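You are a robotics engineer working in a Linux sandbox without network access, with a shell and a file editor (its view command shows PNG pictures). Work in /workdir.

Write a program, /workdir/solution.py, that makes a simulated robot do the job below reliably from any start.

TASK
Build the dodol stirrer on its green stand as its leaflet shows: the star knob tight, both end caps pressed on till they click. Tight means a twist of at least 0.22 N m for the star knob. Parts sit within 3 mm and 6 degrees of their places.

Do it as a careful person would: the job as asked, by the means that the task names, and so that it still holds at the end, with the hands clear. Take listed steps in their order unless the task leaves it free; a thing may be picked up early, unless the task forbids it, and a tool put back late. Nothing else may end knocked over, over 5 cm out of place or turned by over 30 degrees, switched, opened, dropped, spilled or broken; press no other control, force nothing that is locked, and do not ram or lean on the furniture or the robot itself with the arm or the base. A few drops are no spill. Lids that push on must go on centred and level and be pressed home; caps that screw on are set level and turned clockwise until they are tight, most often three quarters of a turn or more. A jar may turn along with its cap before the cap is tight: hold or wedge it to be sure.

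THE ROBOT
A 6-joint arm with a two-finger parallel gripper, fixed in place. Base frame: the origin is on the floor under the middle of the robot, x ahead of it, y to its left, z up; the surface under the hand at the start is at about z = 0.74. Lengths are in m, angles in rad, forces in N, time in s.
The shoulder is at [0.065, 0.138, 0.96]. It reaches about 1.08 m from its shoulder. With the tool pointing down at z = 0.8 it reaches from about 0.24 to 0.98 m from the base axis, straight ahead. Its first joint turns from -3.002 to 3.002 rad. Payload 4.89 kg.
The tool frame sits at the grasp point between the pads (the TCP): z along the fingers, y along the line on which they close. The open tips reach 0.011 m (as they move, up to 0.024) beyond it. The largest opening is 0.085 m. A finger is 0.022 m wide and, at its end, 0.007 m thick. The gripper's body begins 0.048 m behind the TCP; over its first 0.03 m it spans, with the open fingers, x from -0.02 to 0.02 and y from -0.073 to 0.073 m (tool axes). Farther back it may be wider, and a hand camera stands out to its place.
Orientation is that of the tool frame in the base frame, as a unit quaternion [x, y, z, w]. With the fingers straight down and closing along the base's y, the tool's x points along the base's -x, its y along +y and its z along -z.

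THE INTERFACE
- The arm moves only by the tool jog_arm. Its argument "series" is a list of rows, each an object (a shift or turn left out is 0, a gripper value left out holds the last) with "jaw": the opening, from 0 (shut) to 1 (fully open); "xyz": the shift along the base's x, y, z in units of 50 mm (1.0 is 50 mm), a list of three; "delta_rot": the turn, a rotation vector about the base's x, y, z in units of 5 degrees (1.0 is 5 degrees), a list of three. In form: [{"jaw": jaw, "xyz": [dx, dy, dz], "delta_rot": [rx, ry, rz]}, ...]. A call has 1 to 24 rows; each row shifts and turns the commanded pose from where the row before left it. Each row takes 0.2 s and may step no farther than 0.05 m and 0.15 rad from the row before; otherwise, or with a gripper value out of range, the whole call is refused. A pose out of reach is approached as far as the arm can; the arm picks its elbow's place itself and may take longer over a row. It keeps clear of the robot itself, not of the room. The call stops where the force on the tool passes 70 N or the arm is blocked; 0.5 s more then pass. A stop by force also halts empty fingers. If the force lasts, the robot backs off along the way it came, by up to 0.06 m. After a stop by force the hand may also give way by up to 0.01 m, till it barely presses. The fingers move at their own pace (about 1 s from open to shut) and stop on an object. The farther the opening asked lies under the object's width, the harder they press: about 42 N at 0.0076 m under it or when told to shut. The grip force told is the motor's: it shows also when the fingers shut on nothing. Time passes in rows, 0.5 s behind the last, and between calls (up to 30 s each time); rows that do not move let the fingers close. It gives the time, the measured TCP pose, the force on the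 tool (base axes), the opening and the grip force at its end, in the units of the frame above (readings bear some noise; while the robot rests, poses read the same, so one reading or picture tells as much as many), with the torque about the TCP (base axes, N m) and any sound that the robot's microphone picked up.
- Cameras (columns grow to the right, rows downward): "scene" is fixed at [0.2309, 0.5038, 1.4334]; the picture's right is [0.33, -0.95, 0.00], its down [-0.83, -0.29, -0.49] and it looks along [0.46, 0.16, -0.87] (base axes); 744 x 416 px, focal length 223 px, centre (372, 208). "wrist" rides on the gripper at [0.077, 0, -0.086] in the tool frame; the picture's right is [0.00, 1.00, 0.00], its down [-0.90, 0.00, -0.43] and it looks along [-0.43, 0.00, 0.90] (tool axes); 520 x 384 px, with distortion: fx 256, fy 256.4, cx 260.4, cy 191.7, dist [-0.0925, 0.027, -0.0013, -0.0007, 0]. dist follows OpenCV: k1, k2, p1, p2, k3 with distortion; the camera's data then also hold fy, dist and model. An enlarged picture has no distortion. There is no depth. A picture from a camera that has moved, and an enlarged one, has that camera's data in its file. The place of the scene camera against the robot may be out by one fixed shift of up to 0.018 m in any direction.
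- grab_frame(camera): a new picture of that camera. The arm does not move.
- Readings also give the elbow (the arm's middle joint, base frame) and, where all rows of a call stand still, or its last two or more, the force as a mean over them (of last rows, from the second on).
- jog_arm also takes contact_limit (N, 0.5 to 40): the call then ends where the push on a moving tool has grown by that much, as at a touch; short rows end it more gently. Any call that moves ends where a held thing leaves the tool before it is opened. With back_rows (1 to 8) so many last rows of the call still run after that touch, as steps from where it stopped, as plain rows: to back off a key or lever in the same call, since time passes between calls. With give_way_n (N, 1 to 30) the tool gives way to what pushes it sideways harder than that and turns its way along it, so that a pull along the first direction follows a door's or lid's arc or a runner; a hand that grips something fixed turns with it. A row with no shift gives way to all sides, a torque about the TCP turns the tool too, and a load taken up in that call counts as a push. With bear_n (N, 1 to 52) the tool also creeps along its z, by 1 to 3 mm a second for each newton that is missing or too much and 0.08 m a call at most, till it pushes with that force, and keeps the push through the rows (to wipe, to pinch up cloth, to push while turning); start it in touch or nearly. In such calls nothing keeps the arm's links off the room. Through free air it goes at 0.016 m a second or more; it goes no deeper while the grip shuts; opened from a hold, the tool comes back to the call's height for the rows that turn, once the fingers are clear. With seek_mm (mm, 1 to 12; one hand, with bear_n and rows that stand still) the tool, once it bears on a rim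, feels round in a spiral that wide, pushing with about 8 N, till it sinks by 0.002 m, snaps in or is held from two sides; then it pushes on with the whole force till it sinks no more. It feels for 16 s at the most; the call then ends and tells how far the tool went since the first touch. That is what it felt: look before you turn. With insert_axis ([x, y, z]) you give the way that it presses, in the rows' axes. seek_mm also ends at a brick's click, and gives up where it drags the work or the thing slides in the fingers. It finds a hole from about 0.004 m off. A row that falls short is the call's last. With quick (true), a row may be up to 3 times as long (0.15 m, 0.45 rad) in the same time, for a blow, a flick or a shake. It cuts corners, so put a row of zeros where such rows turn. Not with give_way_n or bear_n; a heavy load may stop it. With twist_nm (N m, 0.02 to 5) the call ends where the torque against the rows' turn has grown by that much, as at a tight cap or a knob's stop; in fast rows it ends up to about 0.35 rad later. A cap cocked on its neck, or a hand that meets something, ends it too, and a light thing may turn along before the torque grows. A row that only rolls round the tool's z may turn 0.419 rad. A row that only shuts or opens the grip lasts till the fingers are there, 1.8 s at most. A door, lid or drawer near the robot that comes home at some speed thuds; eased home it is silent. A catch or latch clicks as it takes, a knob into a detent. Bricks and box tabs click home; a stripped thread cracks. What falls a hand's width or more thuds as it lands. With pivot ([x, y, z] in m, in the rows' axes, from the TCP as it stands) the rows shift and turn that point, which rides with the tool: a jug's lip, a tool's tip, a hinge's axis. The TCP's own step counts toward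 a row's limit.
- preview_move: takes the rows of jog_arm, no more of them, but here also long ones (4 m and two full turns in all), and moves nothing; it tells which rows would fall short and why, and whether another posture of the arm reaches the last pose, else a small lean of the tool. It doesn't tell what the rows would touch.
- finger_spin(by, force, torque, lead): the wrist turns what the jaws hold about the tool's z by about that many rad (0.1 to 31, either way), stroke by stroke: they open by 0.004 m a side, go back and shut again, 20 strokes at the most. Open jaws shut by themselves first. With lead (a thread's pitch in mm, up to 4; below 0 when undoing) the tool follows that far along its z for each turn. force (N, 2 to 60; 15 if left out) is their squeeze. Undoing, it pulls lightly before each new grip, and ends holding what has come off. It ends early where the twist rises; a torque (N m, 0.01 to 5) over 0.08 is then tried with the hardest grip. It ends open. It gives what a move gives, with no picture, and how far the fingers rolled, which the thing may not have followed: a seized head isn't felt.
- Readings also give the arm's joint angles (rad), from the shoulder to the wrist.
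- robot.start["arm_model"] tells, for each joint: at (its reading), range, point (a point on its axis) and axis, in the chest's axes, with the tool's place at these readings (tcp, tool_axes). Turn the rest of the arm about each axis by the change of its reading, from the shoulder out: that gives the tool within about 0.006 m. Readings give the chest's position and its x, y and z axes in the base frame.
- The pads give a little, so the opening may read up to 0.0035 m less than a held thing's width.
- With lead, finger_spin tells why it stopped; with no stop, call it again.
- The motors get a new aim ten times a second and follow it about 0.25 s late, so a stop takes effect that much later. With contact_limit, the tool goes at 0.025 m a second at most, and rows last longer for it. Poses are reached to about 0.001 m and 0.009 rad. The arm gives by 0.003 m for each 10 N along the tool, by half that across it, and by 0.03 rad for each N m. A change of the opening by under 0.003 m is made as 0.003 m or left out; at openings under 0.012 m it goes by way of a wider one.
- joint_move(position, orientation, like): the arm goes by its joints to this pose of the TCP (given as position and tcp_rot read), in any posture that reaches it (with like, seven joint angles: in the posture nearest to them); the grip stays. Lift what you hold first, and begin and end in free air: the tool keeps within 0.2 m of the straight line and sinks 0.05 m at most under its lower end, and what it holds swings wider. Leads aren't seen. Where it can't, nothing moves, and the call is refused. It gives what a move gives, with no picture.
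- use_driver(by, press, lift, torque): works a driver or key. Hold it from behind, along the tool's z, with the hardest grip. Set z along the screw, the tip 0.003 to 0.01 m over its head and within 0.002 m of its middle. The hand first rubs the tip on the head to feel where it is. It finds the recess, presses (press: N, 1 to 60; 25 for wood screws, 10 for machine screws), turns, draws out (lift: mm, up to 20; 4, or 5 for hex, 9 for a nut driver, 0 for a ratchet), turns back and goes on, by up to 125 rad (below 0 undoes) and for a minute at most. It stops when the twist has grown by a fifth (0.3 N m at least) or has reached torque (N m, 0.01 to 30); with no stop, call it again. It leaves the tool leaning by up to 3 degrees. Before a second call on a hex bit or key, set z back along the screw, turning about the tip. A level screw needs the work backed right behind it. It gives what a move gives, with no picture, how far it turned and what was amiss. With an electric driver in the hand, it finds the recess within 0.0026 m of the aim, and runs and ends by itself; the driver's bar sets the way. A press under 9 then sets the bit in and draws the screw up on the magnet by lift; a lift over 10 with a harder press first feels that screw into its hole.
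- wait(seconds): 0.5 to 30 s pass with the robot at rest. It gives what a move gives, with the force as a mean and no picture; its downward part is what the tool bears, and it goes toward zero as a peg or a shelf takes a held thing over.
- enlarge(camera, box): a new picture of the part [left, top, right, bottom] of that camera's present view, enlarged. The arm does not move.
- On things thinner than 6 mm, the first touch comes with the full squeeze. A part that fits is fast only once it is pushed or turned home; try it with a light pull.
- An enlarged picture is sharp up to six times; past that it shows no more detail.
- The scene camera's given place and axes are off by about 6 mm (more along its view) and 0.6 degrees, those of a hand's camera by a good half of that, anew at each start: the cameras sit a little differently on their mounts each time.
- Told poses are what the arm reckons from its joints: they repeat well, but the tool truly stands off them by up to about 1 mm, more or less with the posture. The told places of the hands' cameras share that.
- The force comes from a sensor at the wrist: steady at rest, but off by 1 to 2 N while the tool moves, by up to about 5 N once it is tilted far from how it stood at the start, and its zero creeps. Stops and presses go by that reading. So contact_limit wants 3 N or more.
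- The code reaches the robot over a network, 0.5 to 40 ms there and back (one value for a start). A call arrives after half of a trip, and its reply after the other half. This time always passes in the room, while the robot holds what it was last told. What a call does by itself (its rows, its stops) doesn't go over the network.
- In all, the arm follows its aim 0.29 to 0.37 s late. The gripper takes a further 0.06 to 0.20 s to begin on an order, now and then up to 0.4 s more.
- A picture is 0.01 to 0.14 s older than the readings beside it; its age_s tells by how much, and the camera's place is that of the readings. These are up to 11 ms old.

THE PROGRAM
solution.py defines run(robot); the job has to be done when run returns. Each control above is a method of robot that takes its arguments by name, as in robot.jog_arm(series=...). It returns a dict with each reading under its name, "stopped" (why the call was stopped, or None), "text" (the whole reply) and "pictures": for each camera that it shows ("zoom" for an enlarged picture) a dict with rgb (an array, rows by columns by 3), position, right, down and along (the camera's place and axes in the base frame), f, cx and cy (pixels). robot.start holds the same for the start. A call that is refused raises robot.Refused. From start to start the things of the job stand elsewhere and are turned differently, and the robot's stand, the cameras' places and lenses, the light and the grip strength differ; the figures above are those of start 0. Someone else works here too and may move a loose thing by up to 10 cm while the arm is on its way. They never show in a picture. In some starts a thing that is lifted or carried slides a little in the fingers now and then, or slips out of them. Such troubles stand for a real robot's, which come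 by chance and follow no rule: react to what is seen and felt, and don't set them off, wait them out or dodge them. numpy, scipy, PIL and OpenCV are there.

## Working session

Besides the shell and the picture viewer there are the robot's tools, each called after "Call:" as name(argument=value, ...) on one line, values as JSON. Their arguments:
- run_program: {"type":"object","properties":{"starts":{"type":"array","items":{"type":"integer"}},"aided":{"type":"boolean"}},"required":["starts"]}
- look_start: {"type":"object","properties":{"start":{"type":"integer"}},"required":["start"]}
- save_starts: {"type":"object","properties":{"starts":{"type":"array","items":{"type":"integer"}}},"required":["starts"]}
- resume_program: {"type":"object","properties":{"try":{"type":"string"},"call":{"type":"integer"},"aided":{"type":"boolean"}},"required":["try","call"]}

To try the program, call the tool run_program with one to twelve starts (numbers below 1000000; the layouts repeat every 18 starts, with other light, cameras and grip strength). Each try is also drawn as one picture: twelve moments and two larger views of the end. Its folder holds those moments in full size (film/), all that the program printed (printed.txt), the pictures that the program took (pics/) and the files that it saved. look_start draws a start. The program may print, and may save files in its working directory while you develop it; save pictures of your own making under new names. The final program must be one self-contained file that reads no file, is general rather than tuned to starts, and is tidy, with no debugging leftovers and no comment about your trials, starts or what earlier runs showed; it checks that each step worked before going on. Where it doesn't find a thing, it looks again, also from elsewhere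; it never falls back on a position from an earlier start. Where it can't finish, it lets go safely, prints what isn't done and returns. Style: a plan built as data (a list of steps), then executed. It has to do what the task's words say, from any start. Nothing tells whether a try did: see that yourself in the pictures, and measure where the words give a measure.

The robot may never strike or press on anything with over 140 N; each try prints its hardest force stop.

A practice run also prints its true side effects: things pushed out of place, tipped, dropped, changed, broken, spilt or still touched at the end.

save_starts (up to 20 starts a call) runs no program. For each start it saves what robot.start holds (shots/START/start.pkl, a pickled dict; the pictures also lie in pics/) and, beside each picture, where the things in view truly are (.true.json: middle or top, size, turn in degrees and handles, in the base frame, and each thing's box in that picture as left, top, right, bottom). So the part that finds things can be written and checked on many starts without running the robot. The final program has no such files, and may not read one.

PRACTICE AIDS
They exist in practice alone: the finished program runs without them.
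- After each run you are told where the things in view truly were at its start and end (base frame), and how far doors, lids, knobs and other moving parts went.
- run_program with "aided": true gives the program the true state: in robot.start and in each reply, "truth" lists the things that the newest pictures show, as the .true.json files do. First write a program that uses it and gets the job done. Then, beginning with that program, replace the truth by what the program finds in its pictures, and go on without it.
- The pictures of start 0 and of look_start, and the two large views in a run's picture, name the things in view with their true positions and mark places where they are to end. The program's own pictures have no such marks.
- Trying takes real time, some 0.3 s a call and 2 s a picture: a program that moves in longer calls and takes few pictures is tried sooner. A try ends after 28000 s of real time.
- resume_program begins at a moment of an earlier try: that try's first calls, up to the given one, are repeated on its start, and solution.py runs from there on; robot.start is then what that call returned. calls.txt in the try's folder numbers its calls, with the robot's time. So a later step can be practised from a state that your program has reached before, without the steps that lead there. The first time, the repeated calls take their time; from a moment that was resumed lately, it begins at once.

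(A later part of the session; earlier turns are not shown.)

```bash
cd /workdir/dev; cat p7_grips.py p8_survey.py
```

```text
from p6_motion import *  # DEV


# ---------------------------------------------------------------- choosing grips

def across(middle, width, face, headings, depths, cost=0.0, asides=(0,)):
    """Pinches whose closing line is level when the thing stands upright.

    `face` is the height and breadth of what the pads touch (no breadth: a round side). The fingertips pass its middle by
    one of the depths, the pads being set aside by one of the asides. Sizes are in mm, headings in degrees.
    """
    return [(np.array(middle), bearing(h * DEG), -EZ, width, face, depths, asides, cost) for h in headings]


def endways(middle, width, face, depths, cost):
    return [(np.array(middle), EZ, EX, width, face, depths, (0,), cost)]


JAW_CLEARANCE = 8 * MM
ASIDES = (0, -3.5, 3.5, -7, 7)
CAP_PINCHES = across((0, 0, 7.5), 18, (12, 0), [0], (1, 3, 5.5), 0, ASIDES) + endways((0, 0, 8), 16, (14, 14), (3, 7), 2)
PINCHES = {
    PAN: across((0, 0, 20), 10, (22, 0), range(0, 180, 15), (7, 12)),
    SHAFT: across((0, 0, 101), 12, (24, 0), range(0, 360, 15), (5, 10))
    + across((0, 0, 67), 12, (30, 0), range(0, 360, 15), (5, 10), 0.3),
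    PADDLE: across((0, 0, 56), 16, (14, 20), [90], (3, 6)) + across((0, 0, 56), 50, (14, 14), [0], (1, 3.5, 6, 9), 0.6, ASIDES)
    + across((0, 0, 36), 42, (20, 4), [0], (1, 2.5, 4, 6), 1.5, ASIDES),
    ARM: [pinch for x, cost in ((87, 0), (98, 0.3), (110, 1), (33, 2))
          for pinch in across((x, 0, 6.5), 44, (12, 20), [90], (0, 2.5, 5), cost)]
    + across((AXLE_X, 0, 64), 8, (24, 0), range(0, 180, 30), (13,), 3) + endways((100, 0, 6.5), 13, (20, 20), (12,), 3),
    KNOB: across((0, 0, 20), 39, (10, 12), [30], (1, 4, 7), 0, ASIDES) + endways((0, 0, 13.5), 27, (16, 16), (4, 8), 2),
    BUSH: across((0, 0, 18), 31.6, (9, 0), [0], (1.5, 4, 7), 0, ASIDES) + endways((0, 0, 11.5), 23, (16, 16), (4, 8), 2),
    LARGE: across((0, 0, 16), 26.9, (11, 20), [0], (0, 2.5, 4.6)) + endways((30, 0, 5), 10, (14, 14), (7,), 3),
    SMALL: across((0, 0, 51), 14.1, (13, 13), [0], (2.5, 5.4)) + across((0, 0, 33), 24, (20, 0), range(0, 90, 15), (4, 10), 0.2),
    CRANK: across((0, 0, 7), 26.9, (12, 20), [90], (0, 3, 5.5)) + across((28, 0, 4), 17.8, (6, 20), [90], (0.5, 2.7, 6), 1.5)
    + across((54.2, 0, 36), 20.6, (16, 0), range(0, 180, 30), (9,), 3),
    YELLOW: CAP_PINCHES, BLUE: CAP_PINCHES,
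}


class Grip:
    """A way to hold a kind: the tool's pose in the thing's frame, the width between the pads and what speaks against it."""

    def __init__(self, kind, T, width, cost):
        self.kind, self.T, self.width, self.cost = kind, T, width, cost
        self.slant = np.arccos(np.clip(-T[2, 2], -1, 1))

    def clear(self, opening, back=np.zeros(3)):
        """Whether the hand, drawn back by a shift in the thing's frame, keeps off the thing."""
        points = apply(inv(moved(self.T, back)), self.kind.shape.cloud(max(1.5 * MM, self.kind.shape.radius / 30)))
        return not Hand.at(opening).touches(points, 0.7 * MM)

    def fits(self):
        return self.clear(self.width + 3 * MM) and self.clear(self.width + 9 * MM)


@functools.cache
def grips(kind):
    """All the grips of a kind. The less of their face the pads cover, the more a grip costs."""
    found = []
    grid = np.stack(np.meshgrid(*[np.linspace(-0.5, 0.5, 9)] * 2), -1).reshape(-1, 2)
    for middle, axis, down, width, face, depths, asides, cost in PINCHES[kind]:
        touched = (grid * face) @ [down, np.cross(axis, down)]
        angles = np.arange(-24, 24) * 7.5 * DEG if kind.fold or down[2] else [0]
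        signs = (1,) if kind.fold % 2 == 0 and down[2] and kind is not SHAFT else (1, -1)
        for angle, sign, depth, aside in itertools.product(angles, signs, depths, asides):
            y, z = sign * axis, rot(angle * axis) @ down
            x = np.cross(y, z)
            inside = np.minimum(depth - touched @ z, 11 - np.abs(touched @ x - aside))
            share = np.clip(inside / 2.5, 0, 1).mean()
            if share > 0.25:
                T = pose(np.array([x, y, z]).T, (middle + aside * x + depth * z) * MM - tip_reach(width * MM) * z)
                found.append(Grip(kind, T, width * MM, cost + 4 * (1 - share) ** 2 + 0.06 * abs(aside)))
    return found


@functools.cache
def grip_table(kind):
    return [np.array([getattr(grip, name) for grip in grips(kind)]) for name in ('T', 'width', 'slant', 'cost')]


def twins(kind, T):
    """The poses that put a thing in the same place. The shaft's square tells its three arms apart."""
    if kind.fold == 0 and tilt(T) > 2 * DEG:
        T = T @ spin(np.arctan2(T[2, 1], T[2, 0]))
    count = 1 if kind is SHAFT else kind.fold or 24
    return [T @ spin(2 * np.pi * k / count) for k in range(count)]


def way_out(tool):
    """The steepest direction in which the pads slide off what they hold."""
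    return unit(EZ - tool[2, 1] * tool[:3, 1])


def awkwardness(rise):
    """What speaks against a hand whose axes rise by so much: leaning fingers, and one finger lower than the other."""
    lean, slope = np.arccos(np.clip(-rise[..., 2], -1, 1)), np.abs(rise[..., 1])
    return np.where((lean < 70 * DEG) & (slope < 0.65), 0.5 * (lean / (45 * DEG)) ** 2 + 2 * slope ** 2, np.inf)


def jaw_room(space, tool, width):
    """How wide to open round a thing at a tool pose, narrowly where room is short: (cost, opening)."""
    best = np.inf, width + JAW_CLEARANCE
    shut = space.hand_gap(tool, width)
    poses = [tool] if abs(tool[2, 1]) < 0.05 else [tool, moved(tool, 25 * MM * way_out(tool))]
    for clearance, cost in ((JAW_CLEARANCE, 0), (JAW_CLEARANCE / 2, 1.5)):
        if shut >= 1 and cost + 2.5 / shut < best[0]:
            gap = min(shut, *(space.hand_gap(T, width + clearance) for T in poses))
            best = min(best, (cost + 2.5 / gap if gap >= 1 else np.inf, width + clearance))
    return best


def strain(space, tool, width):
    """What speaks against closing or opening the hand at a pose; infinite where it can't be done."""
    cost = awkwardness(tool[2, :3])
    if cost < np.inf:
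        cost = cost + jaw_room(space, tool, width)[0]
    if cost == np.inf:
        return np.inf
    low, high = space.arm.joints(tool), space.arm.joints(moved(tool, 0.09 * EZ))
    room = 0 if low is None or high is None else min(space.arm_gap(low), space.arm_gap(high))
    if room < 2:
        return np.inf
    return cost + 4 / room - 0.5 + 0.004 * low[5] ** 4 + 0.1 / high[2] ** 2


class Place:
    """A pose in which a thing may be taken or left, with what each grip costs there.

    The thing may be let go above it by `drop`; `slant_cost` speaks against grips that are not along its axis.
    `entry` is the depth of the opening that it has to go down there.
    """

    def __init__(self, kind, T, space, cost=0.0, drop=0.0, slant_cost=0.0, entry=0.0):
        self.kind, self.T, self.space, self.step = kind, T, space, None
        self.cost, self.drop, self.slant_cost, self.entry = cost, drop, slant_cost, entry
        self.twins = np.array(twins(kind, moved(T, drop * EZ)))
        self.known = {}

    def bounds(self):
        """The least that each grip can cost with each twin, judged by the hand's lean and its outermost points alone."""
        poses, widths, slants, _ = grip_table(self.kind)
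        rise = np.einsum('tj,gjk->gtk', self.twins[:, 2, :3], poses[:, :3, :3])
        bounds = awkwardness(rise) + self.slant_cost * (slants[:, None] / (45 * DEG)) ** 2
        for width in np.unique(widths):
            g, t = np.nonzero(np.isfinite(bounds) & (widths == width)[:, None])
            tools = self.twins[t] @ poses[g]
            points = Hand.at(width).extremes @ tools[:, :3, :3].transpose(0, 2, 1) + tools[:, None, :3, 3]
            sunk = (points[..., 2] < self.space.ground(points) + 0.5 * MM).any(1)
            bounds[g[sunk], t[sunk]] = np.inf
        return bounds

    def hold(self, number):
        """The cost of a grip here, and the twin of the thing's pose that it goes with."""
        if number not in self.known:
            self.known[number] = self.best_twin(grips(self.kind)[number], self.twins[np.isfinite(self.bounds[number])])
        return self.known[number]

    def best_twin(self, grip, poses):
        for cost, k in sorted((strain(self.space, T @ grip.T, grip.width), k) for k, T in enumerate(poses)):
            back = poses[k][:3, :3].T @ way_out(poses[k] @ grip.T)
            if cost < np.inf and all(grip.clear(grip.width + JAW_CLEARANCE, way * MM * back) for way in (10, 30)):
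                return cost + self.slant_cost * (grip.slant / (45 * DEG)) ** 2, poses[k]
        return np.inf, None


def hop(start, end, limit=np.inf):
    """The cheapest grip that serves at two places: (cost, number of the grip)."""
    best = limit, None
    if limit > end.cost:
        own, last = grip_table(start.kind)[3] + end.cost, end.bounds.min(1)
        least = own + start.bounds.min(1) + last
        for number in np.argsort(least):
            if least[number] + 0.3 >= best[0]:
                break
            if grips(start.kind)[number].fits and own[number] + start.hold(number)[0] + last[number] < best[0]:
                best = min(best, (own[number] + start.hold(number)[0] + end.hold(number)[0], number), key=lambda option: option[0])
    return (np.inf, None) if best[1] is None else best


def ease(thing, space):
    """The cost of the best grip on a thing where it lies."""
    place = Place(thing.kind, thing.T, space)
    return hop(place, place)[0]


def free_spots(space, room, radius, count):
    """Places on the bare table with the most room round them and within easy reach."""
    points = table_grid(room.frame, (-0.45, room.side - 0.02), (room.front, 0.1))
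    bare = np.pad(space.ground(points) < TABLE_Z + 0.5 * MM, 1)
    around = 3 * MM * cv2.distanceTransform(bare.astype(np.uint8), cv2.DIST_L2, 5)[1:-1, 1:-1]
    reach = np.linalg.norm((points - space.arm.base)[..., :2], axis=-1)
    merit = np.minimum(around - radius, 0.09) - 0.3 * np.maximum(np.abs(reach - 0.58) - 0.08, 0)
    merit -= 0.04 * np.linalg.norm(points - room.frame[:3, 3], axis=-1)
    merit[around < radius + 15 * MM] = -np.inf
    spots = []
    while len(spots) < count and merit.max() > -np.inf:
        spots.append(points.reshape(-1, 3)[merit.argmax()])
        merit[np.linalg.norm(points - spots[-1], axis=-1) < 0.15] = -np.inf
    return spots


def resting_places(kind, space, spots, lying):
    """Places where a thing may wait on the table, upright or lying."""
    places = []
    drops = (0, 3, 6) if kind in (YELLOW, BLUE, KNOB) and not lying else (0,)
    on_side = [R for R in rests(kind) if abs(R[2, 2]) < 0.7]
    R = max(on_side, key=lambda R: ((kind.shape.corners - kind.weight_at) @ R[2]).min()) if lying else np.eye(3)
    count = 8 if lying else 1 if kind.fold in (0, 6) else 4
    period = 2 * np.pi / (1 if lying or kind is SHAFT else kind.fold or 1)
    for (rank, spot), k, drop in itertools.product(enumerate(spots), range(count), drops):
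        turn = spin(k * period / count)[:3, :3] @ R
        T = pose(turn, spot - turn @ kind.shape.middle)
        T[2, 3] += TABLE_Z - apply(T, kind.shape.corners)[:, 2].min()
        places.append(Place(kind, T, space, 0.2 * rank + 0.15 * drop, drop * MM))
    return places


def way_to(start, goals, stages, toll):
    """The first hop on the cheapest way to one of the goals: (cost, number of the grip, place).

    `stages` makes the lists of places to change grip at, the better sort first; each change costs the toll.
    """
    def cheapest(place, ends, limit=np.inf):
        best = np.inf, None, None
        for end, further in ends:
            cost, number = hop(place, end, min(limit, best[0]) - further)
            best = min(best, (cost + further, number, end), key=lambda option: option[0])
        return best

    ends = [(goal, 0.0) for goal in goals]
    best = cheapest(start, ends)
    for rank, stage in enumerate(stages):
        if best[0] > (rank + 1) * (toll + 1):
            onward = [(place, toll + cheapest(place, ends, best[0] - toll)[0]) for place in stage()]
            onward = sorted((end for end in onward if end[1] < np.inf), key=lambda end: end[1])
            best = min(best, cheapest(start, onward, best[0]), key=lambda option: option[0])
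            ends = ends + onward[:6]
    return best
from p7_grips import *  # DEV


# ---------------------------------------------------------------- keeping track of the things

class Lost(Trouble):
    """A thing isn't where it was thought to be."""


INVENTORY = [(BOARD, 1), (PAN, 1), (ARM, 1), (LARGE, 1), (SMALL, 1), (BUSH, 1), (YELLOW, 1), (BLUE, 1), (KNOB, 1),
             (PADDLE, 3), (CRANK, 1), (SHAFT, 1)]
# Points of the table to look at, in the stand's frame, each with the direction to look from; a round for each attempt.
SURVEY = [[((0.28, -0.24), 90), ((0.3, 0.08), 90), ((-0.03, 0.02), 90), ((-0.15, -0.25), 90)],
          [((0.4, 0.15), 30), ((0.42, -0.2), 0), ((0.1, -0.1), 180), ((-0.32, 0.05), 130), ((-0.25, -0.3), 180)]]
NEARBY = np.array([0.1, 0.1, 0.15, 0.006, 0.006, 0.002])
ON_SPOT = np.array([0.005] * 3 + [0.0005] * 3)


class Lookout:
    """Moves the hand's camera about and keeps the room's model true to what the cameras show."""

    def __init__(self, driver):
        self.driver = driver
        self.room = None

    def space(self, without=(), besides=()):
        return Space(self.room, [*self.room.but(*without), *besides], self.driver.arm, self.room.unseen_height)

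    def find_stand(self):
        """Finds the stand in the scene camera's picture, swinging the arm out of the way if need be."""
        driver, nothing = self.driver, Room(None, [])
        for swing_by in (0, 0.5, -1.0):
            if swing_by:
                high = driver.arm.tool_pose(driver.joints + swing_by * np.eye(6)[0])
                driver.straight(moved(high, max(TABLE_Z + 0.38 - high[2, 3], 0) * EZ))
            view = driver.enlarge('scene', [0, 0, driver.scene.width, driver.scene.height])
            for score, T in find(STAND, [view], nothing, table_grid(shift(z=TABLE_Z), (-1.05, 1.05), (-1.05, 1.05))):
                return spin(heading(T), (*T[:2, 3], TABLE_Z)), view
        raise Trouble('the stand is not to be seen')

    def view_from(self, point, distance, azimuth):
        """Brings the camera to a pose near the one asked from which it sees a point; tells whether there is one."""
        space, arm = self.space(), self.driver.arm
        changes = itertools.product((1, 0.85, 1.2), (0, 12, 24, 36, -12), (0, 20, -20, 40, -40, 70, -70))
        for scale, pitch, turn in sorted(changes, key=lambda c: 100 * abs(1 - c[0]) + abs(c[1]) + 0.5 * abs(c[2])):
            T = viewpoint(point, scale * distance, heading(self.room.frame) + (azimuth + turn) * DEG, pitch * DEG)
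            q = arm.joints(T)
            if q is not None and min(space.arm_gap(q), space.hand_gap(T, self.driver.width, 15)) >= 12:
                if self.driver.travel(T, space):
                    return True
        return False

    def sweep_table(self, stops):
        """Wide pictures of the table from both cameras."""
        driver, frame, views = self.driver, self.room.frame, []
        lens = driver.eye('wrist')
        for point, azimuth in stops:
            if self.view_from(apply(frame, (*point, 0)), 0.52, azimuth):
                views.append(driver.panorama('wrist', np.array([0, 0, lens.width, 0.65 * lens.height]), 2.9))
        pixels = driver.scene.project(apply(frame, list(itertools.product((-0.3, 0.6), (-0.42, 0.28), (0, 0.1)))))
        return views + [driver.panorama('scene', np.r_[pixels.min(0), pixels.max(0)], 3.0)]

    def first_look(self):
        """Finds the stand, the walls and all the parts, and learns how the cameras sit."""
        driver, cameras = self.driver, self.driver.cameras
        rough, first_view = self.find_stand()
        stand = Thing(STAND, rough)
        room = self.room = Room(stand, [stand])
        views = self.sweep_table(SURVEY[0])
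        for camera in cameras.values():
            camera.table = table_tone([view for view in views if view.source is camera], room.frame)
        room.things.append(Thing(LEAFLET, find_leaflet(views, room.frame)))
        for azimuth in (180, 90, 0, -50):
            if self.view_from(apply(room.frame, 0.05 * EX), 0.38, azimuth):
                views.append(driver.close_up('wrist', apply(rough, STAND.shape.corners)))
        near = [view for view in views if view.source is cameras['wrist']]
        room.things = [stand]
        _, T = sighting(STAND, stand.middle, near, Room(None, []), 'upright', 0.04)
        stand.T = spin(heading(T), (*T[:2, 3], TABLE_Z))
        calibrate([stand], near, [cameras['wrist']], [6, 4, 3, 2, 1.5, 1, 0.7], room)
        cameras['scene'].mount = inv(first_view.told) @ stand.T @ inv(rough) @ first_view.told
        calibrate([stand], views, list(cameras.values()), [4, 3, 2, 1], room)
        room.things.append(Thing(LEAFLET, find_leaflet(views, room.frame)))
        room.side = table_edge(views, room.frame, (0.42, 0.75), (-0.42, 0.3))
        room.back = table_edge(views, room.frame @ spin(np.pi / 2), (0.22, 0.5), (-0.5, -0.28))
        self.search(views, INVENTORY[:3], [])
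        marks = [thing for thing in room.things if thing.kind is STAND or thing.level]
        calibrate(marks, views, list(cameras.values()), [3, 2, 1.5, 1, 0.7, 0.5], room)
        stand.views = near
        self.take_stock(views)

    def missing(self):
        return [(kind, count - len(self.room.all(kind))) for kind, count in INVENTORY if len(self.room.all(kind)) < count]

    def search(self, views, wanted, refuted):
        room = self.room
        region = table_grid(room.frame, (-0.6, room.side + 0.02), (-0.47, room.back))
        for kind, count in wanted:
            for score, T in find(kind, views, room, region, count, [thing.T for thing in refuted if thing.kind is kind]):
                thing = Thing(kind, T, views)
                room.things.append(thing)
                self.settle(thing)
                note('found', kind.name, score, thing)  # LOG

    def doubtful(self):
        return [thing for thing in self.room.things if thing.loose and not thing.sure]

    def take_stock(self, views=()):
        """Makes sure of the loose things and finds the missing ones, from further viewpoints if need be."""
        room, refuted = self.room, []
        room.unseen_height = UNSEEN_HEIGHT
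        views = list(views) or self.sweep_table(SURVEY[0])
        for thing in room.things:
            thing.sure = thing.sure and thing.loose and self.still_there(thing, views)
        for stops in [[], [], *SURVEY[1:], [], []]:
            if self.missing() and stops:
                views += self.sweep_table(stops)
            self.search(views, self.missing(), refuted)
            while self.doubtful():
                thing = min(self.doubtful(), key=lambda thing: np.linalg.norm(thing.middle - self.driver.tool[:3, 3]))
                if not self.confirm(thing, views):
                    room.things.remove(thing)
                    refuted.append(thing)
        room.unseen_height = 0.0
        snapshot(self, views)  # LOG

    def still_there(self, thing, views):
        T, support = refine(thing.kind, thing.T, views, [2, 1, 0.8], NEARBY, self.room.faces_round(thing))
        return support > 0.45 and apart(thing.kind, T, thing.T) < 3 * MM

    def confirm(self, thing, views):
        """Takes a closer look at what seems to be a thing, from a second side if the first leaves doubt."""
        kind, room = thing.kind, self.room
        outwards = np.arctan2(*(thing.middle - self.driver.arm.base)[1::-1]) - heading(room.frame)
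        close = []
        for turn in (180, 90, 270):
            if len(close) == 2 or not self.view_from(thing.middle, 0.32 + 0.4 * kind.shape.radius, outwards / DEG + turn - 90):
                continue
            close.append(self.glance(apply(thing.T, kind.shape.corners), 15 * MM))
            others = room.faces_round(thing)
            T, support = refine(kind, thing.T, close, [3, 2, 1.2, 0.8], FREE, others)
            score = credibility(kind, T, support, close, others)
            if score < 0.55 and kind is not PAN:
                elsewhere = Room(room.stand, room.but(thing))
                score, T = max((score, T), sighting(kind, thing.middle, close, elsewhere, 'any'), key=lambda entry: entry[0])
            note('confirm', kind.name, score, support, view=close[-1], show=[(kind, T)])  # LOG
            if score > 0.42:
                thing.views = close + [view for view in views if refine(kind, T, [view], [1.5, 0.8], ON_SPOT, others, 120)[1] > 0.4]
                thing.T = refine(kind, T, thing.views, [1.5, 1, 0.6], FREE, others)[0]
                self.settle(thing)
                self.tell_arms_apart(thing)
                note('   now', thing, truth=thing)  # LOG
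            thing.sure = score > (0.55 if len(close) == 1 else 0.42)
            if thing.sure:
                break
        views += close
        return thing.sure

    def tell_arms_apart(self, thing):
        """Turns the shaft's frame to the one arm of the three that is in line with its square."""
        if thing.kind is SHAFT:
            view = self.glance(apply(thing.T, SQUARE.shape.corners))
            poses = [thing.T @ spin(k * 120 * DEG) for k in range(3)]
            fits = [refine(SQUARE, T, [view], [1.5, 0.8, 0.4, 0.25], np.array([0.02] * 3 + [0.002] * 3)) for T in poses]
            k = int(np.argmax([support for _, support in fits]))
            note('square', [support for _, support in fits], view=view, show=[(SQUARE, fits[k][0])])  # LOG
            thing.T = poses[k]

    def settle(self, thing):
        """Where a thing is about to lie flat on what is under it, or stands in a holder, makes its pose exactly that."""
        kind, room = thing.kind, self.room
        down = -thing.T[2, :3]
        turns = [spin(a)[:3, :3] for a in np.arange(0, 2 * np.pi, 2 * np.pi / (kind.fold or 360))]
        flat = max((turn @ -R[2] for R in rests(kind) for turn in turns), key=lambda way: way @ down)
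        off = np.arccos(np.clip(flat @ down, -1, 1))
        T = turned(thing.T, swing(thing.T[:3, :3] @ flat, -EZ), thing.middle)
        points = apply(T, kind.shape.corners)
        feet = points[points[:, 2] < points[:, 2].min() + 0.6 * MM]
        ground = Space(room, room.but(thing)).ground(feet + 0.08 * (feet.mean(0) - feet))
        level = min(TABLE_Z + np.array([0, 8, 10, 14.5]) * MM, key=lambda z: abs(z - np.median(ground)))
        even = np.abs(ground - level).max() < 0.7 * MM
        slack = max(2.5 * MM / kind.shape.radius, 2 * DEG) if even else 0.5 * MM / kind.shape.radius
        thing.level = kind is BOARD or off < slack and abs(feet[0, 2] - level) < (7 if even else 1.5) * MM
        T[2, 3] += (TABLE_Z if kind is BOARD else level) - points[:, 2].min()
        if kind is PADDLE and tilt(thing.T) < 30 * DEG:
            thing.level = False
            for holder in [holder for holder in room.holders() if apart(kind, thing.T, holder) < 10 * MM]:
                T, thing.level = nearest_twin(kind, holder, thing.T), True
        if thing.level:
            thing.T = refine(kind, T, thing.views[-3:] if thing.sure else thing.views, [2, 1, 0.6], ON_LEVEL, room.faces_round(thing))[0]

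    def glance(self, points, margin=8 * MM):
        return self.driver.close_up('wrist', (np.asarray(points)[:, None] + margin * sphere(8)).reshape(-1, 3))

    def observe(self, thing):
        """Takes a picture of a loose thing from where the hand is, and fits its pose anew."""
        kind, others = thing.kind, self.room.faces_round(thing)
        view = self.glance(apply(thing.T, kind.shape.corners))
        T, support = refine(kind, thing.T, [view], [4, 2.5, 1.5, 0.9, 0.6], NEARBY, others)
        score = credibility(kind, T, support, [view], others)
        note('observe', kind.name, support, score, apart(kind, T, thing.T) / MM, view=view, show=[(kind, T)])  # LOG
        if score < 0.36:
            thing.sure = False
            raise Lost(f'the {kind.name} is not where it was seen')
        thing.views = (thing.views if apart(kind, T, thing.T) < 4 * MM else []) + [view]
        thing.T = refine(kind, T, thing.views, [1.2, 0.8, 0.5], FREE, others)[0]
        self.settle(thing)
        note('   now', thing, truth=thing)  # LOG
```

```bash
cd /workdir/dev; cat devlog.py build.py rs.py lg.sh rp.sh ov.py t14.py
```

```text
# development logging, pasted into the development build only
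import json as _json, os as _os, pickle as _pickle, time as _time
_S = {'n': 0, 'w': None, 't0': _time.time(), 'trouble': 0}


def _fmt(x):
    if isinstance(x, Thing):
        x = x.T, getattr(x, 'level', None)
        return _fmt(x[0]) + (' level' if x[1] else '')
    if isinstance(x, np.ndarray) and x.shape == (4, 4):
        room = _S['w'].room
        L = inv(room.frame) @ x
        return '<%.1f %.1f %.1f h%.1f t%.1f>' % (*L[:3, 3] / MM, heading(L) / DEG, tilt(L) / DEG)
    if isinstance(x, (np.ndarray, list, tuple)):
        return '[' + ' '.join(_fmt(v) for v in x) + ']'
    if isinstance(x, (float, np.floating)):
        return '%.2g' % x if 0.01 <= abs(x) < 1 else '%.1f' % x
    return str(x)


def _draw(view, show):
    im = cv2.resize(view.rgb[:, :, ::-1], None, fx=2, fy=2, interpolation=cv2.INTER_CUBIC) if view.width < 800 else view.rgb[:, :, ::-1].copy()
    s = im.shape[1] / view.width
    for k, (kind, T) in enumerate(show):
        for u in view.project(apply(T, outline(kind.shape, T, view, count=300)[1])):
            cv2.circle(im, tuple(((u + 0.5) * s - 0.5).round().astype(int).tolist()), 1, (0, 255, 255) if k % 2 == 0 else (255, 0, 255), -1)
    return im


def _pack(view):
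    return dict(jpg=cv2.imencode('.jpg', view.rgb, [1, 97, cv2.IMWRITE_JPEG_SAMPLING_FACTOR, cv2.IMWRITE_JPEG_SAMPLING_FACTOR_444])[1], told=view.told, f=view.f, centre=view.centre,
                hidden=view.hidden.astype(np.float32), cam=[k for k, c in _S['w'].driver.cameras.items() if c is view.source][0], tool=getattr(view, 'tool', None))


def _state():
    w = _S['w']
    return dict(things=[(t.kind.name, t.T, t.fitted, t.level, t is w.held) for t in w.room.things], side=w.room.side, back=w.room.back, grip=w.grip, reply={k: v for k, v in w.driver.reply.items() if k not in ('pictures', 'truth')}, truth=_S.get('truth'),
                cams={k: (c.mount, c.table) for k, c in w.driver.cameras.items()})


def motion(frame, A, B):
    D = inv(frame) @ B @ inv(A) @ frame
    return '(%.1f %.1f %.1f | %.1f %.1f %.1f)' % (*D[:3, 3] / MM, *rotvec(D) / DEG)


_NAMES = {'pan': 'stirrer pan', 'paddle': 'stirrer paddle'}


def _truth(kind, T):
    entries = [t for t in _S.get('truth') or [] if t['name'] == _NAMES.get(kind.name, kind.name) and 'centre' in t]
    if not entries:
        return ''
    c = apply(T, (kind.shape.corners.min(0) + kind.shape.corners.max(0)) / 2)
    t = min(entries, key=lambda t: np.linalg.norm(c - t['centre']))
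    e = _S['w'].room.frame[:3, :3].T @ (c - t['centre']) / MM
    yaw = wrap(np.arctan2(T[1, 0], T[0, 0]) - t['yaw'] * DEG, 2 * np.pi / (1 if kind is SHAFT else kind.fold or 1e9)) / DEG
    return ' ERR %.0f %.0f %.0f y%.0f t%.0f' % (*e, yaw, tilt(T) / DEG - t['tilt'])


class _Spy:
    def __init__(self, robot):
        self._robot, self.start, self.Refused = robot, robot.start, robot.Refused

    def __getattr__(self, name):
        def call(**kw):
            reply = getattr(self._robot, name)(**kw)
            if reply.get('truth'):
                _S['truth'] = reply['truth']
            extra = {k: v for k, v in reply.items() if k not in _USUAL}
            if name != 'enlarge' and extra:
                _S['extra'] = extra
                if any('sound' in k or 'hear' in k or 'mic' in k for k in extra):
                    with open('log.txt', 'a') as f:
                        f.write('%4d SOUND %s\n' % (reply['time_s'], extra))
            with open('replies.txt', 'a') as f:
                if name != 'enlarge':
                    f.write('%s %s\n   %s\n' % (name, {k: (len(v) if k == 'series' else v) for k, v in kw.items()}, reply['text'].replace('\n', ' | ')))
            return reply
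        return call


_USUAL = {'position', 'tcp_rot', 'wrist_force', 'mean force', 'torque', 'grip_width', 'grip_force', 'joint angles', 'stopped', 'text', 'time_s', 'pictures', 'truth', 'elbow', 'chest position', 'chest axes'}


def note(*args, view=None, show=(), truth=None, reading=False):
    w = _S['w']
    tag = ''
    if reading:
        r = w.driver.reply
        args += ('F', list(np.round(r['wrist_force'], 1)), 'M', r['torque'], 'w', r['grip_width'] / MM)
    if truth is not None:
        args += (_truth(*((truth.kind, truth.T) if isinstance(truth, Thing) else truth)),)
    if view is not None:
        _S['n'] += 1
        tag = ' #%d' % _S['n']
        im = _draw(view, show)
        cv2.putText(im, '%d %s %s' % (_S['n'], args[0], args[1]), (8, 30), 0, 1, (0, 0, 255), 2)
        cv2.imwrite('dbg/%03d.jpg' % _S['n'], im)
        _pickle.dump(dict(_state(), view=_pack(view), show=[(k.name, T) for k, T in show], args=_fmt(list(args))), open('dbg/%03d.pkl' % _S['n'], 'wb'))
    if args[0] == 'TROUBLE':
        _S['trouble'] += 1
        _pickle.dump(_state(), open('dbg/trouble%d.pkl' % _S['trouble'], 'wb'))
    with open('log.txt', 'a') as f:
        f.write('%4d %s%s\n' % (w.driver.reply['time_s'], ' '.join(_fmt(a) for a in args).replace('\n', ' | '), tag))


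def snapshot(lookout, views):
    _S['n'] += 1
    _pickle.dump(dict(_state(), views=[_pack(v) for v in views]), open('dbg/stock%03d.pkl' % _S['n'], 'wb'))
    m = lookout.driver.cameras['wrist'].mount
    note('stock', _S['n'], 'missing', [k.name for k, _ in lookout.missing()], 'mount', rotvec(m) / DEG, m[:3, 3] / MM, 'walls', lookout.room.side * 1000, lookout.room.back * 1000)


def begin(worker):
    _os.makedirs('dbg', exist_ok=True)
    _S['w'] = worker
    worker.driver.robot = _Spy(worker.driver.robot)
    _pickle.dump({k: v for k, v in worker.driver.robot.start.items()}, open('dbg/start.pkl', 'wb'))


def finish(worker):
    note('END')
    _pickle.dump(_state(), open('dbg/end.pkl', 'wb'))
    import resource
    print('sim %d s, real %d s, cpu %d s, %d MB, troubles %d' % (worker.driver.reply['time_s'], _time.time() - _S['t0'], _time.process_time(), resource.getrusage(0).ru_maxrss // 1024, _S['trouble']))
"""python build.py [final] : joins the parts into solution.py"""
import sys
final='final' in sys.argv
out=''
for f in 'p1_geometry p2_parts p3_fit p4_search p5_room p5b_find p6_motion p7_grips p8_survey p9_work'.split():
    lines=[l for l in open(f'/workdir/dev/{f}.py').read().split('\n') if not l.endswith('# DEV') and not (final and l.endswith('# LOG'))]
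    out+=('\n\n\n' if out else '')+'\n'.join(lines).strip('\n')
if not final: out+='\n\n\n'+open('/workdir/dev/devlog.py').read()
open(sys.argv[-1] if sys.argv[-1].endswith('.py') and len(sys.argv)>1 else '/workdir/solution.py','w').write(out.rstrip('\n')+'\n')
"""restores a worker from a debug pickle (development only)"""
import pickle,glob,sys,time
from measure import draw
from sheet import sheet
import p8_survey,p9_work
from p9_work import *
for m in (p8_survey,p9_work): m.note=lambda *a,**k:None; m.motion=lambda *a:0; m.snapshot=lambda *a:None
KINDS={k.name:k for k in (STAND,BOARD,LEAFLET,PAN,SHAFT,PADDLE,ARM,KNOB,BUSH,LARGE,SMALL,CRANK,YELLOW,BLUE,SQUARE)}
class R: pass
def unpack(d,w):
    rgb=cv2.imdecode(d['jpg'],1); t=d['told']
    v=View(dict(rgb=rgb,right=t[:3,0],down=t[:3,1],along=t[:3,2],position=t[:3,3],f=d['f'],cx=d['centre'][0]+0.5,cy=d['centre'][1]+0.5),w.driver.cameras[d['cam']])
    v.hidden=d['hidden'].astype(float); v.tool=d['tool']; return v
def restore(run,name):
    run=glob.glob('/workdir/runs/'+run+'*')[0]
    name='%03d'%name if isinstance(name,int) else name
    D=pickle.load(open(f'{run}/dbg/{name}.pkl','rb')); r=R(); r.start=pickle.load(open(f'{run}/dbg/start.pkl','rb'))
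    w=Worker(r,leaflet_plan()); w.driver.reply=D['reply']
    for k,(m,t) in D['cams'].items(): w.driver.cameras[k].mount=m; w.driver.cameras[k].table=t
    things=[]
    for n,T,fitted,level,held in D['things']:
        th=Thing(KINDS[n],T); th.fitted,th.level,th.sure=fitted,level,True; things.append(th)
        if held: w.held=th; w.grip=D['grip']; w.width=w.driver.width
    room=w.lookout.room=Room(things[0],things); room.side,room.back,room.unseen_height=D['side'],D['back'],0
    for s in w.plan:
        c=[t for t in things if t.fitted and t.kind is s.kind and apart(s.kind,t.T,w.seat(s))<0.02 or t.fitted and t.kind is s.kind and s.kind is not PADDLE]
        if c: s.thing=c[0]
    w.D=D; w.view=unpack(D['view'],w) if 'view' in D else None; w.views=[unpack(v,w) for v in D.get('views',[])]
    w.show=[(KINDS[n],T) for n,T in D.get('show',[])]
    return w
def L(w,T):
    T=inv(w.room.frame)@T; return '<%.1f %.1f %.1f h%.1f t%.1f>'%(*T[:3,3]/MM,heading(T)/DEG,tilt(T)/DEG)
#!/bin/bash
# lg.sh RUN FROM TO [pattern] : log lines between two sim times
awk -v a=$2 -v b=$3 '$1>=a && $1<=b' /workdir/runs/$1*/log.txt | grep -E "${4:-.}" | sed -E 's/stopped in row [0-9]*: //; s/; the commanded pose.*got//; s/ M \[[^]]*\]//; s/-0\.0 /0 /g; s/ 0\.0 / 0 /g; s/  +/ /g' | cut -c1-170
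#!/bin/bash
# rp.sh RUN pattern : calls with replies, shortened
grep -A1 -E "$2" /workdir/runs/$1*/replies.txt | grep -v '^--' | sed -E 's/\| (joint angles|elbow|chest position|tcp_rot|mean force): \[[^]]*\] //g; s/\| chest axes: \[\[[^|]*\]\]//; s/\| joints allow[^|]*//; s/wrist_force/F/; s/position/p/; s/grip_//g'
"""python ov.py RUN n1 n2 ... [c=cols] : contact sheet of debug overlays"""
import sys,cv2,glob
from sheet import sheet
run=glob.glob('/workdir/runs/'+sys.argv[1]+'*')[0]
cols=[int(a[2:]) for a in sys.argv if a.startswith('c=')]
ns=[int(a) for a in sys.argv[2:] if a.isdigit()]
c=cols[0] if cols else 2 if len(ns)<=4 else 3
w=min(1560//c,1040)
sheet([cv2.imread(f'{run}/dbg/{n:03d}.jpg') for n in ns],min(c,len(ns)),'/workdir/tmp/s.png',(int(w*384/520),w))
"""offline check of the planner on the surveyed rooms"""
from t11 import *
import p8_survey, p9_work
from p9_work import *
for m in (p8_survey,p9_work): m.note=lambda *a,**k:None; m.motion=lambda *a:0
class R: pass
V=len(sys.argv)==2; T0=time.time()
def worker(n):
    st,cams,views,truth,room=room_of(n); r=R(); r.start=st; w=Worker(r,leaflet_plan()); w.lookout.room=room; room.back=0.351
    for th in room.things:
        if th.kind not in (STAND,LEAFLET): th.views=views; w.lookout.settle(th)
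    return w
def dry(w):
    out=[]
    def pick(thing,choose):
        c,g,pl=choose()
        if g is None: raise Blocked(thing)
        g=grips(thing.kind)[g]; out.append('%s%s %.1f(%d,%d)'%('' if pl.step else '~',thing.kind.name[:2]+thing.kind.name[-1],c,g.width*1000,g.slant/DEG)); V and print(out[-1],round(time.time()-T0),flush=True); w.held=thing; return pl
    def put(pl):
        w.held.T=pl.T
        if pl.step: pl.step.thing=w.held; w.held.fitted=True
        w.held=None
    w.pick,w.put=pick,put
    for step in w.plan:
        try: w.do(step)
        except Trouble as e:
            out.append('!!%s'%e); th=[t for t in w.room.all(step.kind) if t.loose][-1]; out.append(str((inv(w.room.frame)@th.T)[:3,3].round(3))+' t%d %s'%(tilt(th.T)/DEG,th.level)); th.T=w.seat(step); th.fitted=True; step.thing=th
    return ' | '.join(out)
if __name__=='__main__':
    for n in map(int,sys.argv[1:]):
        t0=time.time(); print(n%18,dry(worker(n)),round(time.time()-t0),'s',flush=True)
```

```bash
cd /workdir/dev; ls /workdir/runs; ./lg.sh 012_start41 380 2000 'lower|work|seek|verify|TROUBLE|spin|press|SOUND|pick|parent' | head -90
```

```text
002_start12
003_start12
004_start12
005_start12
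006_start8
007_start18
007_start19
008_start18
008_start19
008_start20
009_start21
009_start22
009_start23
009_start24
009_start25
009_start26
009_start27
009_start28
009_start29
009_start30
009_start31
009_start32
010_start33
010_start34
010_start35
010_start36
010_start37
010_start38
011_start40
011_start41
012_start40
012_start41
012_start42
012_start43
012_start44
012_start56
 386 parent parts board 0.7 (-0.2 -0.2 0 | 0 0 0.3) #95
 387 parent parts board 0.8 (-0.1 -0.1 0 | 0 0 -0.2) #97
 393 lower False [0.046 -0.32 5.3] F [-1.4 -1.2 -3.8] w 50.0
 396 pick paddle 0.51 w 16.0 slant 0 to <-23.7 -41.1 14.7 h-119.2 t0.0> True
 411 parent paddle shaft 0.71 (1.2 0.6 0 | 0 0 -0.5) ERR 1 2 -1 y0 t0 #103
 413 parent paddle shaft 0.74 (0.1 -0.1 0 | 0 0 0.0) ERR 2 2 -1 y0 t0 #105
 419 lower True [-0.19 0.087 1.9] F [0.8 0.9 0.0] w 16.0
 423 work 8 None [-0.088 0.49 1.9] F [-1.1 0.6 6.3] w 16.0
 427 work 8 None [-0.27 0.19 1.8] F [-3.2 1.8 8.8] w 16.0
 431 work 20 None [-1.1 1.4 0.42] F [-8.3 4.7 18.8] w 16.0
 435 verify paddle 0.83 (0.1 -0.1 2.3 | 0.2 -0.4 -0.2) ERR 1 -0 -0 y0 t0 #106
 435 parent paddle 0.75 (-1.1 -0.5 0 | 0 0 0.0) ERR 1 1 -2 y0 t0 #107
 435 pick gear arm 0.63 w 44.0 slant 0 to <0 0 104.0 h0.0 t0.0> True
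 450 parent stand 0.6 (-0.5 0.2 0 | 0 0.0 -0.1) #112
 452 parent stand 0.78 (0.4 -0.5 0 | 0 0 0.1) #114
 457 lower True [-0.76 -0.27 0.72] F [0.5 2.1 -3.3] w 44.0
 460 verify gear arm 0.74 (0.2 -1.2 1.1 | -0.2 0.1 0.4) ERR 1 0 -0 y0 t0 #115
 460 parent gear arm 0.68 (0.3 -1.1 0 | 0 0 -0.0) ERR 1 0 -1 y0 t0 #116
 460 pick star knob 0.17 w 39.0 slant 0 to <142.0 0 117.0 h0.0 t0.0> True
 475 parent stand 0.79 (0.2 0 0.0 | 0 0.0 0.1) #121
 477 parent stand 0.69 (0.0 -0.1 0 | 0 0 0.1) #123
 480 lower True [-0.12 0.33 9.4] F [0.1 1.4 -0.6] w 38.8
 551 spin 7.9 None F [-0.1 0.9 -0.9] w 57.5
 619 spin 6.9 None F [-0.4 1.7 -0.6] w 57.5
 658 spin 6.9 the twist at the wrist rose to the torque asked for F [-0.2 1.3 -0.4] w 57.3
 662 verify star knob 0.88 (-0.2 -0.3 2.0 | 0.1 -0.2 52.4) ERR 0 0 1 y30 t0 #124
 662 parent star knob 0.75 (0.0 0.7 0 | 0 0 0.4) ERR 0 1 -2 y-30 t0 #125
 662 pick brass bush 0.5 w 31.6 slant 0 to <1.1 1.8 104.0 h0.0 t0.0> True
 675 parent paddle shaft 0.58 (-0.3 0.1 0 | 0 0.0 0.4) ERR 1 1 -1 y1 t0 #130
 676 parent paddle shaft 0.64 (-0.2 -0.1 0 | 0 0 -0.4) ERR 1 1 -1 y0 t0 #132
 682 lower True [-1.4 -0.14 14.1] F [-0.8 1.6 -0.6] w 32.1
 686 work 8 None [-1.2 -0.27 14.3] F [-6.2 1.0 7.1] w 32.1
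 690 work 8 None [-1.8 -0.22 13.6] F [-6.9 1.0 7.2] w 32.1
 694 work 20 None [-1.4 0 0.38] F [-7.7 2.7 19.0] w 32.1
 698 verify brass bush 0.89 (-0.1 -1.0 1.4 | 0.7 -0.2 0.0) ERR 1 0 -0 y-0 t1 #133
 698 parent brass bush 0.8 (0.1 -0.9 0 | 0 0 -0.0) ERR 1 1 -2 y-0 t0 #134
 698 pick large gear 0.77 w 26.9 slant 0 to <0.5 1.8 128.0 h0.0 t0.0> True
 714 parent paddle shaft 0.61 (0 0.1 0 | 0 0 0.2) ERR 1 2 -1 y0 t0 #139
 716 parent paddle shaft 0.64 (-0.6 0 0 | 0 0 0.1) ERR 0 2 -1 y1 t0 #141
 720 lower True [-1.3 0.15 21.2] F [-0.9 1.1 -1.5] w 26.7
 723 work 8 None [-1.2 0 2.1] F [-7.3 1.2 8.1] w 26.7
 727 work 8 None [-1.2 -0.3 2.1] F [-6.4 1.0 8.3] w 26.7
 731 work 20 None [-0.97 0.1 2.1] F [-7.5 0.5 18.1] w 26.7
 735 work 35 None [-0.77 0 2.0] F [-10.3 3.6 33.6] w 26.7
 739 verify large gear 0.76 (0.2 -0.8 2.6 | -0.2 -0.2 -0.5) ERR 1 1 1 y0 t0 #142
 739 TROUBLE large gear the large gear does not sit right
 756 pick large gear 0.93 w 26.9 slant 0 to <-0.1 1.8 128.0 h0.3 t0.0> True
 772 parent paddle shaft 0.62 (0.4 -0.1 0 | 0 0 -0.1) ERR 1 2 -1 y0 t0 #149
 774 parent paddle shaft 0.61 (-0.1 -0.5 0 | 0 0 0.6) ERR 1 1 -1 y1 t0 #151
 779 lower True [-0.49 0.26 2.0] F [-0.7 1.2 -0.1] w 26.7
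 783 work 8 None [-0.4 0.27 1.9] F [-1.8 1.3 7.6] w 26.7
 787 work 8 None [-0.49 0.56 1.9] F [-2.2 1.2 8.4] w 26.7
 791 work 20 None [-0.39 0.47 1.9] F [-5.2 1.8 21.4] w 26.7
 795 work 35 None [-0.24 0.32 1.5] F [-8.8 2.4 34.2] w 26.7
 799 verify large gear 0.76 (0.0 0.1 2.3 | -0.1 0.1 -0.5) ERR 1 0 0 y-1 t0 #152
 799 parent large gear 0.59 (0.8 0.2 0 | 0 0 0.1) ERR 2 0 -2 y-0 t0 #153
 799 pick small gear 0.65 w 24.0 slant 0 to <60.9 -0.8 128.0 h14.3 t0.0> True
 815 parent gear arm 0.6 (-0.4 0.6 0 | 0 0 -0.0) ERR 0 -0 -1 y0 t0 #158
 816 parent gear arm 0.55 (0.1 0.1 0 | 0 0 0.1) ERR 0 0 -1 y0 t0 #160
 825 lower True [0.44 -0.5 2.1] F [-0.2 1.3 -0.5] w 23.2
 828 work 8 None [1.0 -0.56 2.0] F [0.4 2.7 7.7] w 23.2
 832 work 8 None [1.2 -0.47 1.6] F [0.5 3.6 7.6] w 23.2
 836 work 20 None [0.94 -0.48 1.1] F [-2.5 4.0 18.7] w 23.2
 840 verify small gear 0.83 (0.6 -0.1 1.0 | -0.1 -0.1 0.0) ERR 1 0 -1 y-0 t0 #161
 840 parent small gear 0.78 (0.6 0.4 0 | 0 0 0.1) ERR 1 0 -2 y-0 t0 #162
 840 pick crank 0.89 w 26.9 slant 0 to <61.0 0.4 172.2 h-75.5 t0.0> True
 853 parent small gear 0 (0 0 0 | 0 0 0.0) ERR 1 0 -2 y-0 t0 #167
 855 parent small gear 0.76 (0.5 -0.3 0 | 0 0 2.0) ERR 1 0 -2 y2 t0 #169
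 859 lower True [0.36 0.27 13.6] F [-0.1 1.9 -1.3] w 26.7
 863 work 8 None [0.49 0.44 1.9] F [-2.1 2.4 6.3] w 26.7
 866 work 8 None [0.44 0.43 1.9] F [-2.1 2.3 6.3] w 26.7
 870 work 20 None [0.69 0.54 1.8] F [-4.0 2.7 19.0] w 26.7
 874 work 35 None [1.4 0.65 -5.4] F [-4.9 4.2 31.2] w 26.7
 878 verify crank 0.62 (0.5 -0.4 2.0 | -0.3 0.1 0.3) ERR 1 1 1 y1 t-5 #170
 878 parent crank 0.55 (0.2 -0.3 0 | 0 0 0.0) ERR 1 2 -1 y1 t-5 #171
 878 pick yellow end cap 0.84 w 18.0 slant 0 to <0.2 1.2 150.7 h0.0 t0.0> True
 894 parent paddle shaft 0.58 (-0.3 0.1 0 | 0 0 -0.3) ERR 0 1 -1 y2 t0 #176
 895 parent paddle shaft 0.5 (0.1 -0.4 0 | 0 0.0 0.2) ERR 1 1 -1 y2 t0 #178
 899 lower True [0.078 -0.18 3.2] F [-0.1 1.5 0.4] w 17.6
 901 press 15 2.9 None F [-3.6 1.8 15.1] w 17.6
 903 SOUND {"joints allow a turn about the tool's z of": [3.142, -2.967], 'heard': 'snap'}
 903 press 30 -0.92 None F [-3.7 0.7 29.2] w 17.6
 906 press 48 -0.92 None F [-7.0 1.4 48.2] w 17.6
 910 verify yellow end cap 0.84 (-0.1 -0.2 2.1 | -0.1 -0.1 0.2) ERR 0 1 1 y0 t0 #179
 910 parent yellow end cap 0.79 (-0.2 0.8 0 | 0 0 -0.0) ERR 0 2 -1 y0 t0 #180
 910 pick blue end cap 1.2 w 18.0 slant 7.5 to <60.6 -0.1 186.2 h0.0 t0.0> True
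 926 parent gear arm 0.55 (0.3 0.4 0 | 0 0 0.0) ERR 1 1 -1 y0 t0 #185
 927 parent gear arm 0.6 (-0.1 -0.4 0 | 0 0 0.2) ERR 1 0 -1 y1 t0 #187
 931 lower True [-0.57 -0.27 3.6] F [-0.8 1.0 -0.6] w 17.6
 933 press 15 3.3 None F [-3.1 1.5 15.7] w 17.6
```

```bash
cd /workdir/dev; ./rp.sh 012_start40 'finger_spin' | cut -c1-600; ./rp.sh 012_start41 'finger_spin' | cut -c1-600; ./lg.sh 012_start40 0 3000 'knob' | head -20
```

```text
finger_spin {'by': 25, 'force': 25, 'torque': 0.32, 'lead': 1.25}
   time_s: 472.3 | p: [0.554, 0.5459, 0.9075] | F: [-0.4, 0.0, 0.6] | torque: [-0.02, -0.06, 0.02] | width: 0.0 | force: 21.9  | heard: thud | fingers rolled: 2.269 | strokes: 2 | stopped: the grip shut on nothing
finger_spin {'by': 25, 'force': 25, 'torque': 0.32, 'lead': 1.25}
   time_s: 551.6 | p: [0.6801, -0.0568, 0.9011] | F: [-0.1, 0.9, -0.9] | torque: [-0.12, -0.02, 0.0] | width: 0.0575 | force: 0.0  | fingers rolled: 18.151 | strokes: 7
finger_spin {'by': 25, 'force': 25, 'torque': 0.32, 'lead': 1.25}
   time_s: 619.5 | p: [0.6807, -0.057, 0.9001] | F: [-0.4, 1.7, -0.6] | torque: [-0.23, -0.06, 0.01] | width: 0.0575 | force: 0.0  | fingers rolled: 15.708 | strokes: 6
finger_spin {'by': 25, 'force': 25, 'torque': 0.32, 'lead': 1.25}
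   time_s: 658.7 | p: [0.6799, -0.0575, 0.9001] | F: [-0.2, 1.3, -0.4] | torque: [-0.18, -0.03, 0.0] | width: 0.0573 | force: 0.2  | fingers rolled: 3.944 | strokes: 4 | stopped: the twist at the wrist rose to the torque asked for
 28 found star knob 0.51 <-273.8 34.5 10.0 h139.1 t67.1>
 90 confirm star knob 0.41 0.67 #14
 94 confirm star knob 0.25 0.46 #15
 94 found star knob 0.31 <-289.5 24.7 14.2 h59.9 t81.6>
 100 confirm star knob 0.5 0.19 #16
 104 confirm star knob 0.35 0.39 #17
 122 found star knob 0.5 <203.2 21.4 0 h56.6 t0.0> level
 129 confirm star knob 0.56 0.74 #18
 425 pick star knob 1.8 w 39.0 slant 0 to <142.0 0 117.0 h0.0 t0.0> True
 431 observe star knob 0.81 0.66 0.79 #104
 433 observe star knob 0.85 0.67 0.55 #105
 441 hold star knob 0.82 (-1.4 -0.3 0 | 0.1 0.1 -0.0) or 0.83 (-1.7 -0.2 -0.1 | 0.2 1.2 -0.1) 38.7 ERR 0 0 1 y30 t0 #106
 445 hold star knob 0.89 (-0.1 0 0.1 | 0 0.3 -0.0) or 0.9 (-0.6 0 0.2 | 0 1.0 -0.1) 38.7 ERR -0 -0 -0 y-30 t0 #107
 446 hold star knob 0.89 (-0.1 0 0 | 0 0.2 -0.0) or 0.89 (-0.4 0 0 | 0 0.8 -0.0) 38.7 ERR -0 -0 0 y-30 t-1 #109
 475 verify star knob 0.16 (0.0 0.1 8.7 | 0 0 -0.8) ERR 199 248 124 y27 t-65 #111
 475 TROUBLE star knob the star knob does not sit right
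 493 confirm star knob -0.11 0.18 #112
 496 confirm star knob 0.12 0.095 #113
 496 found star knob 0.64 <27.9 71.3 12.4 h153.6 t76.1>
 502 confirm star knob 0.38 0.49 #114
```

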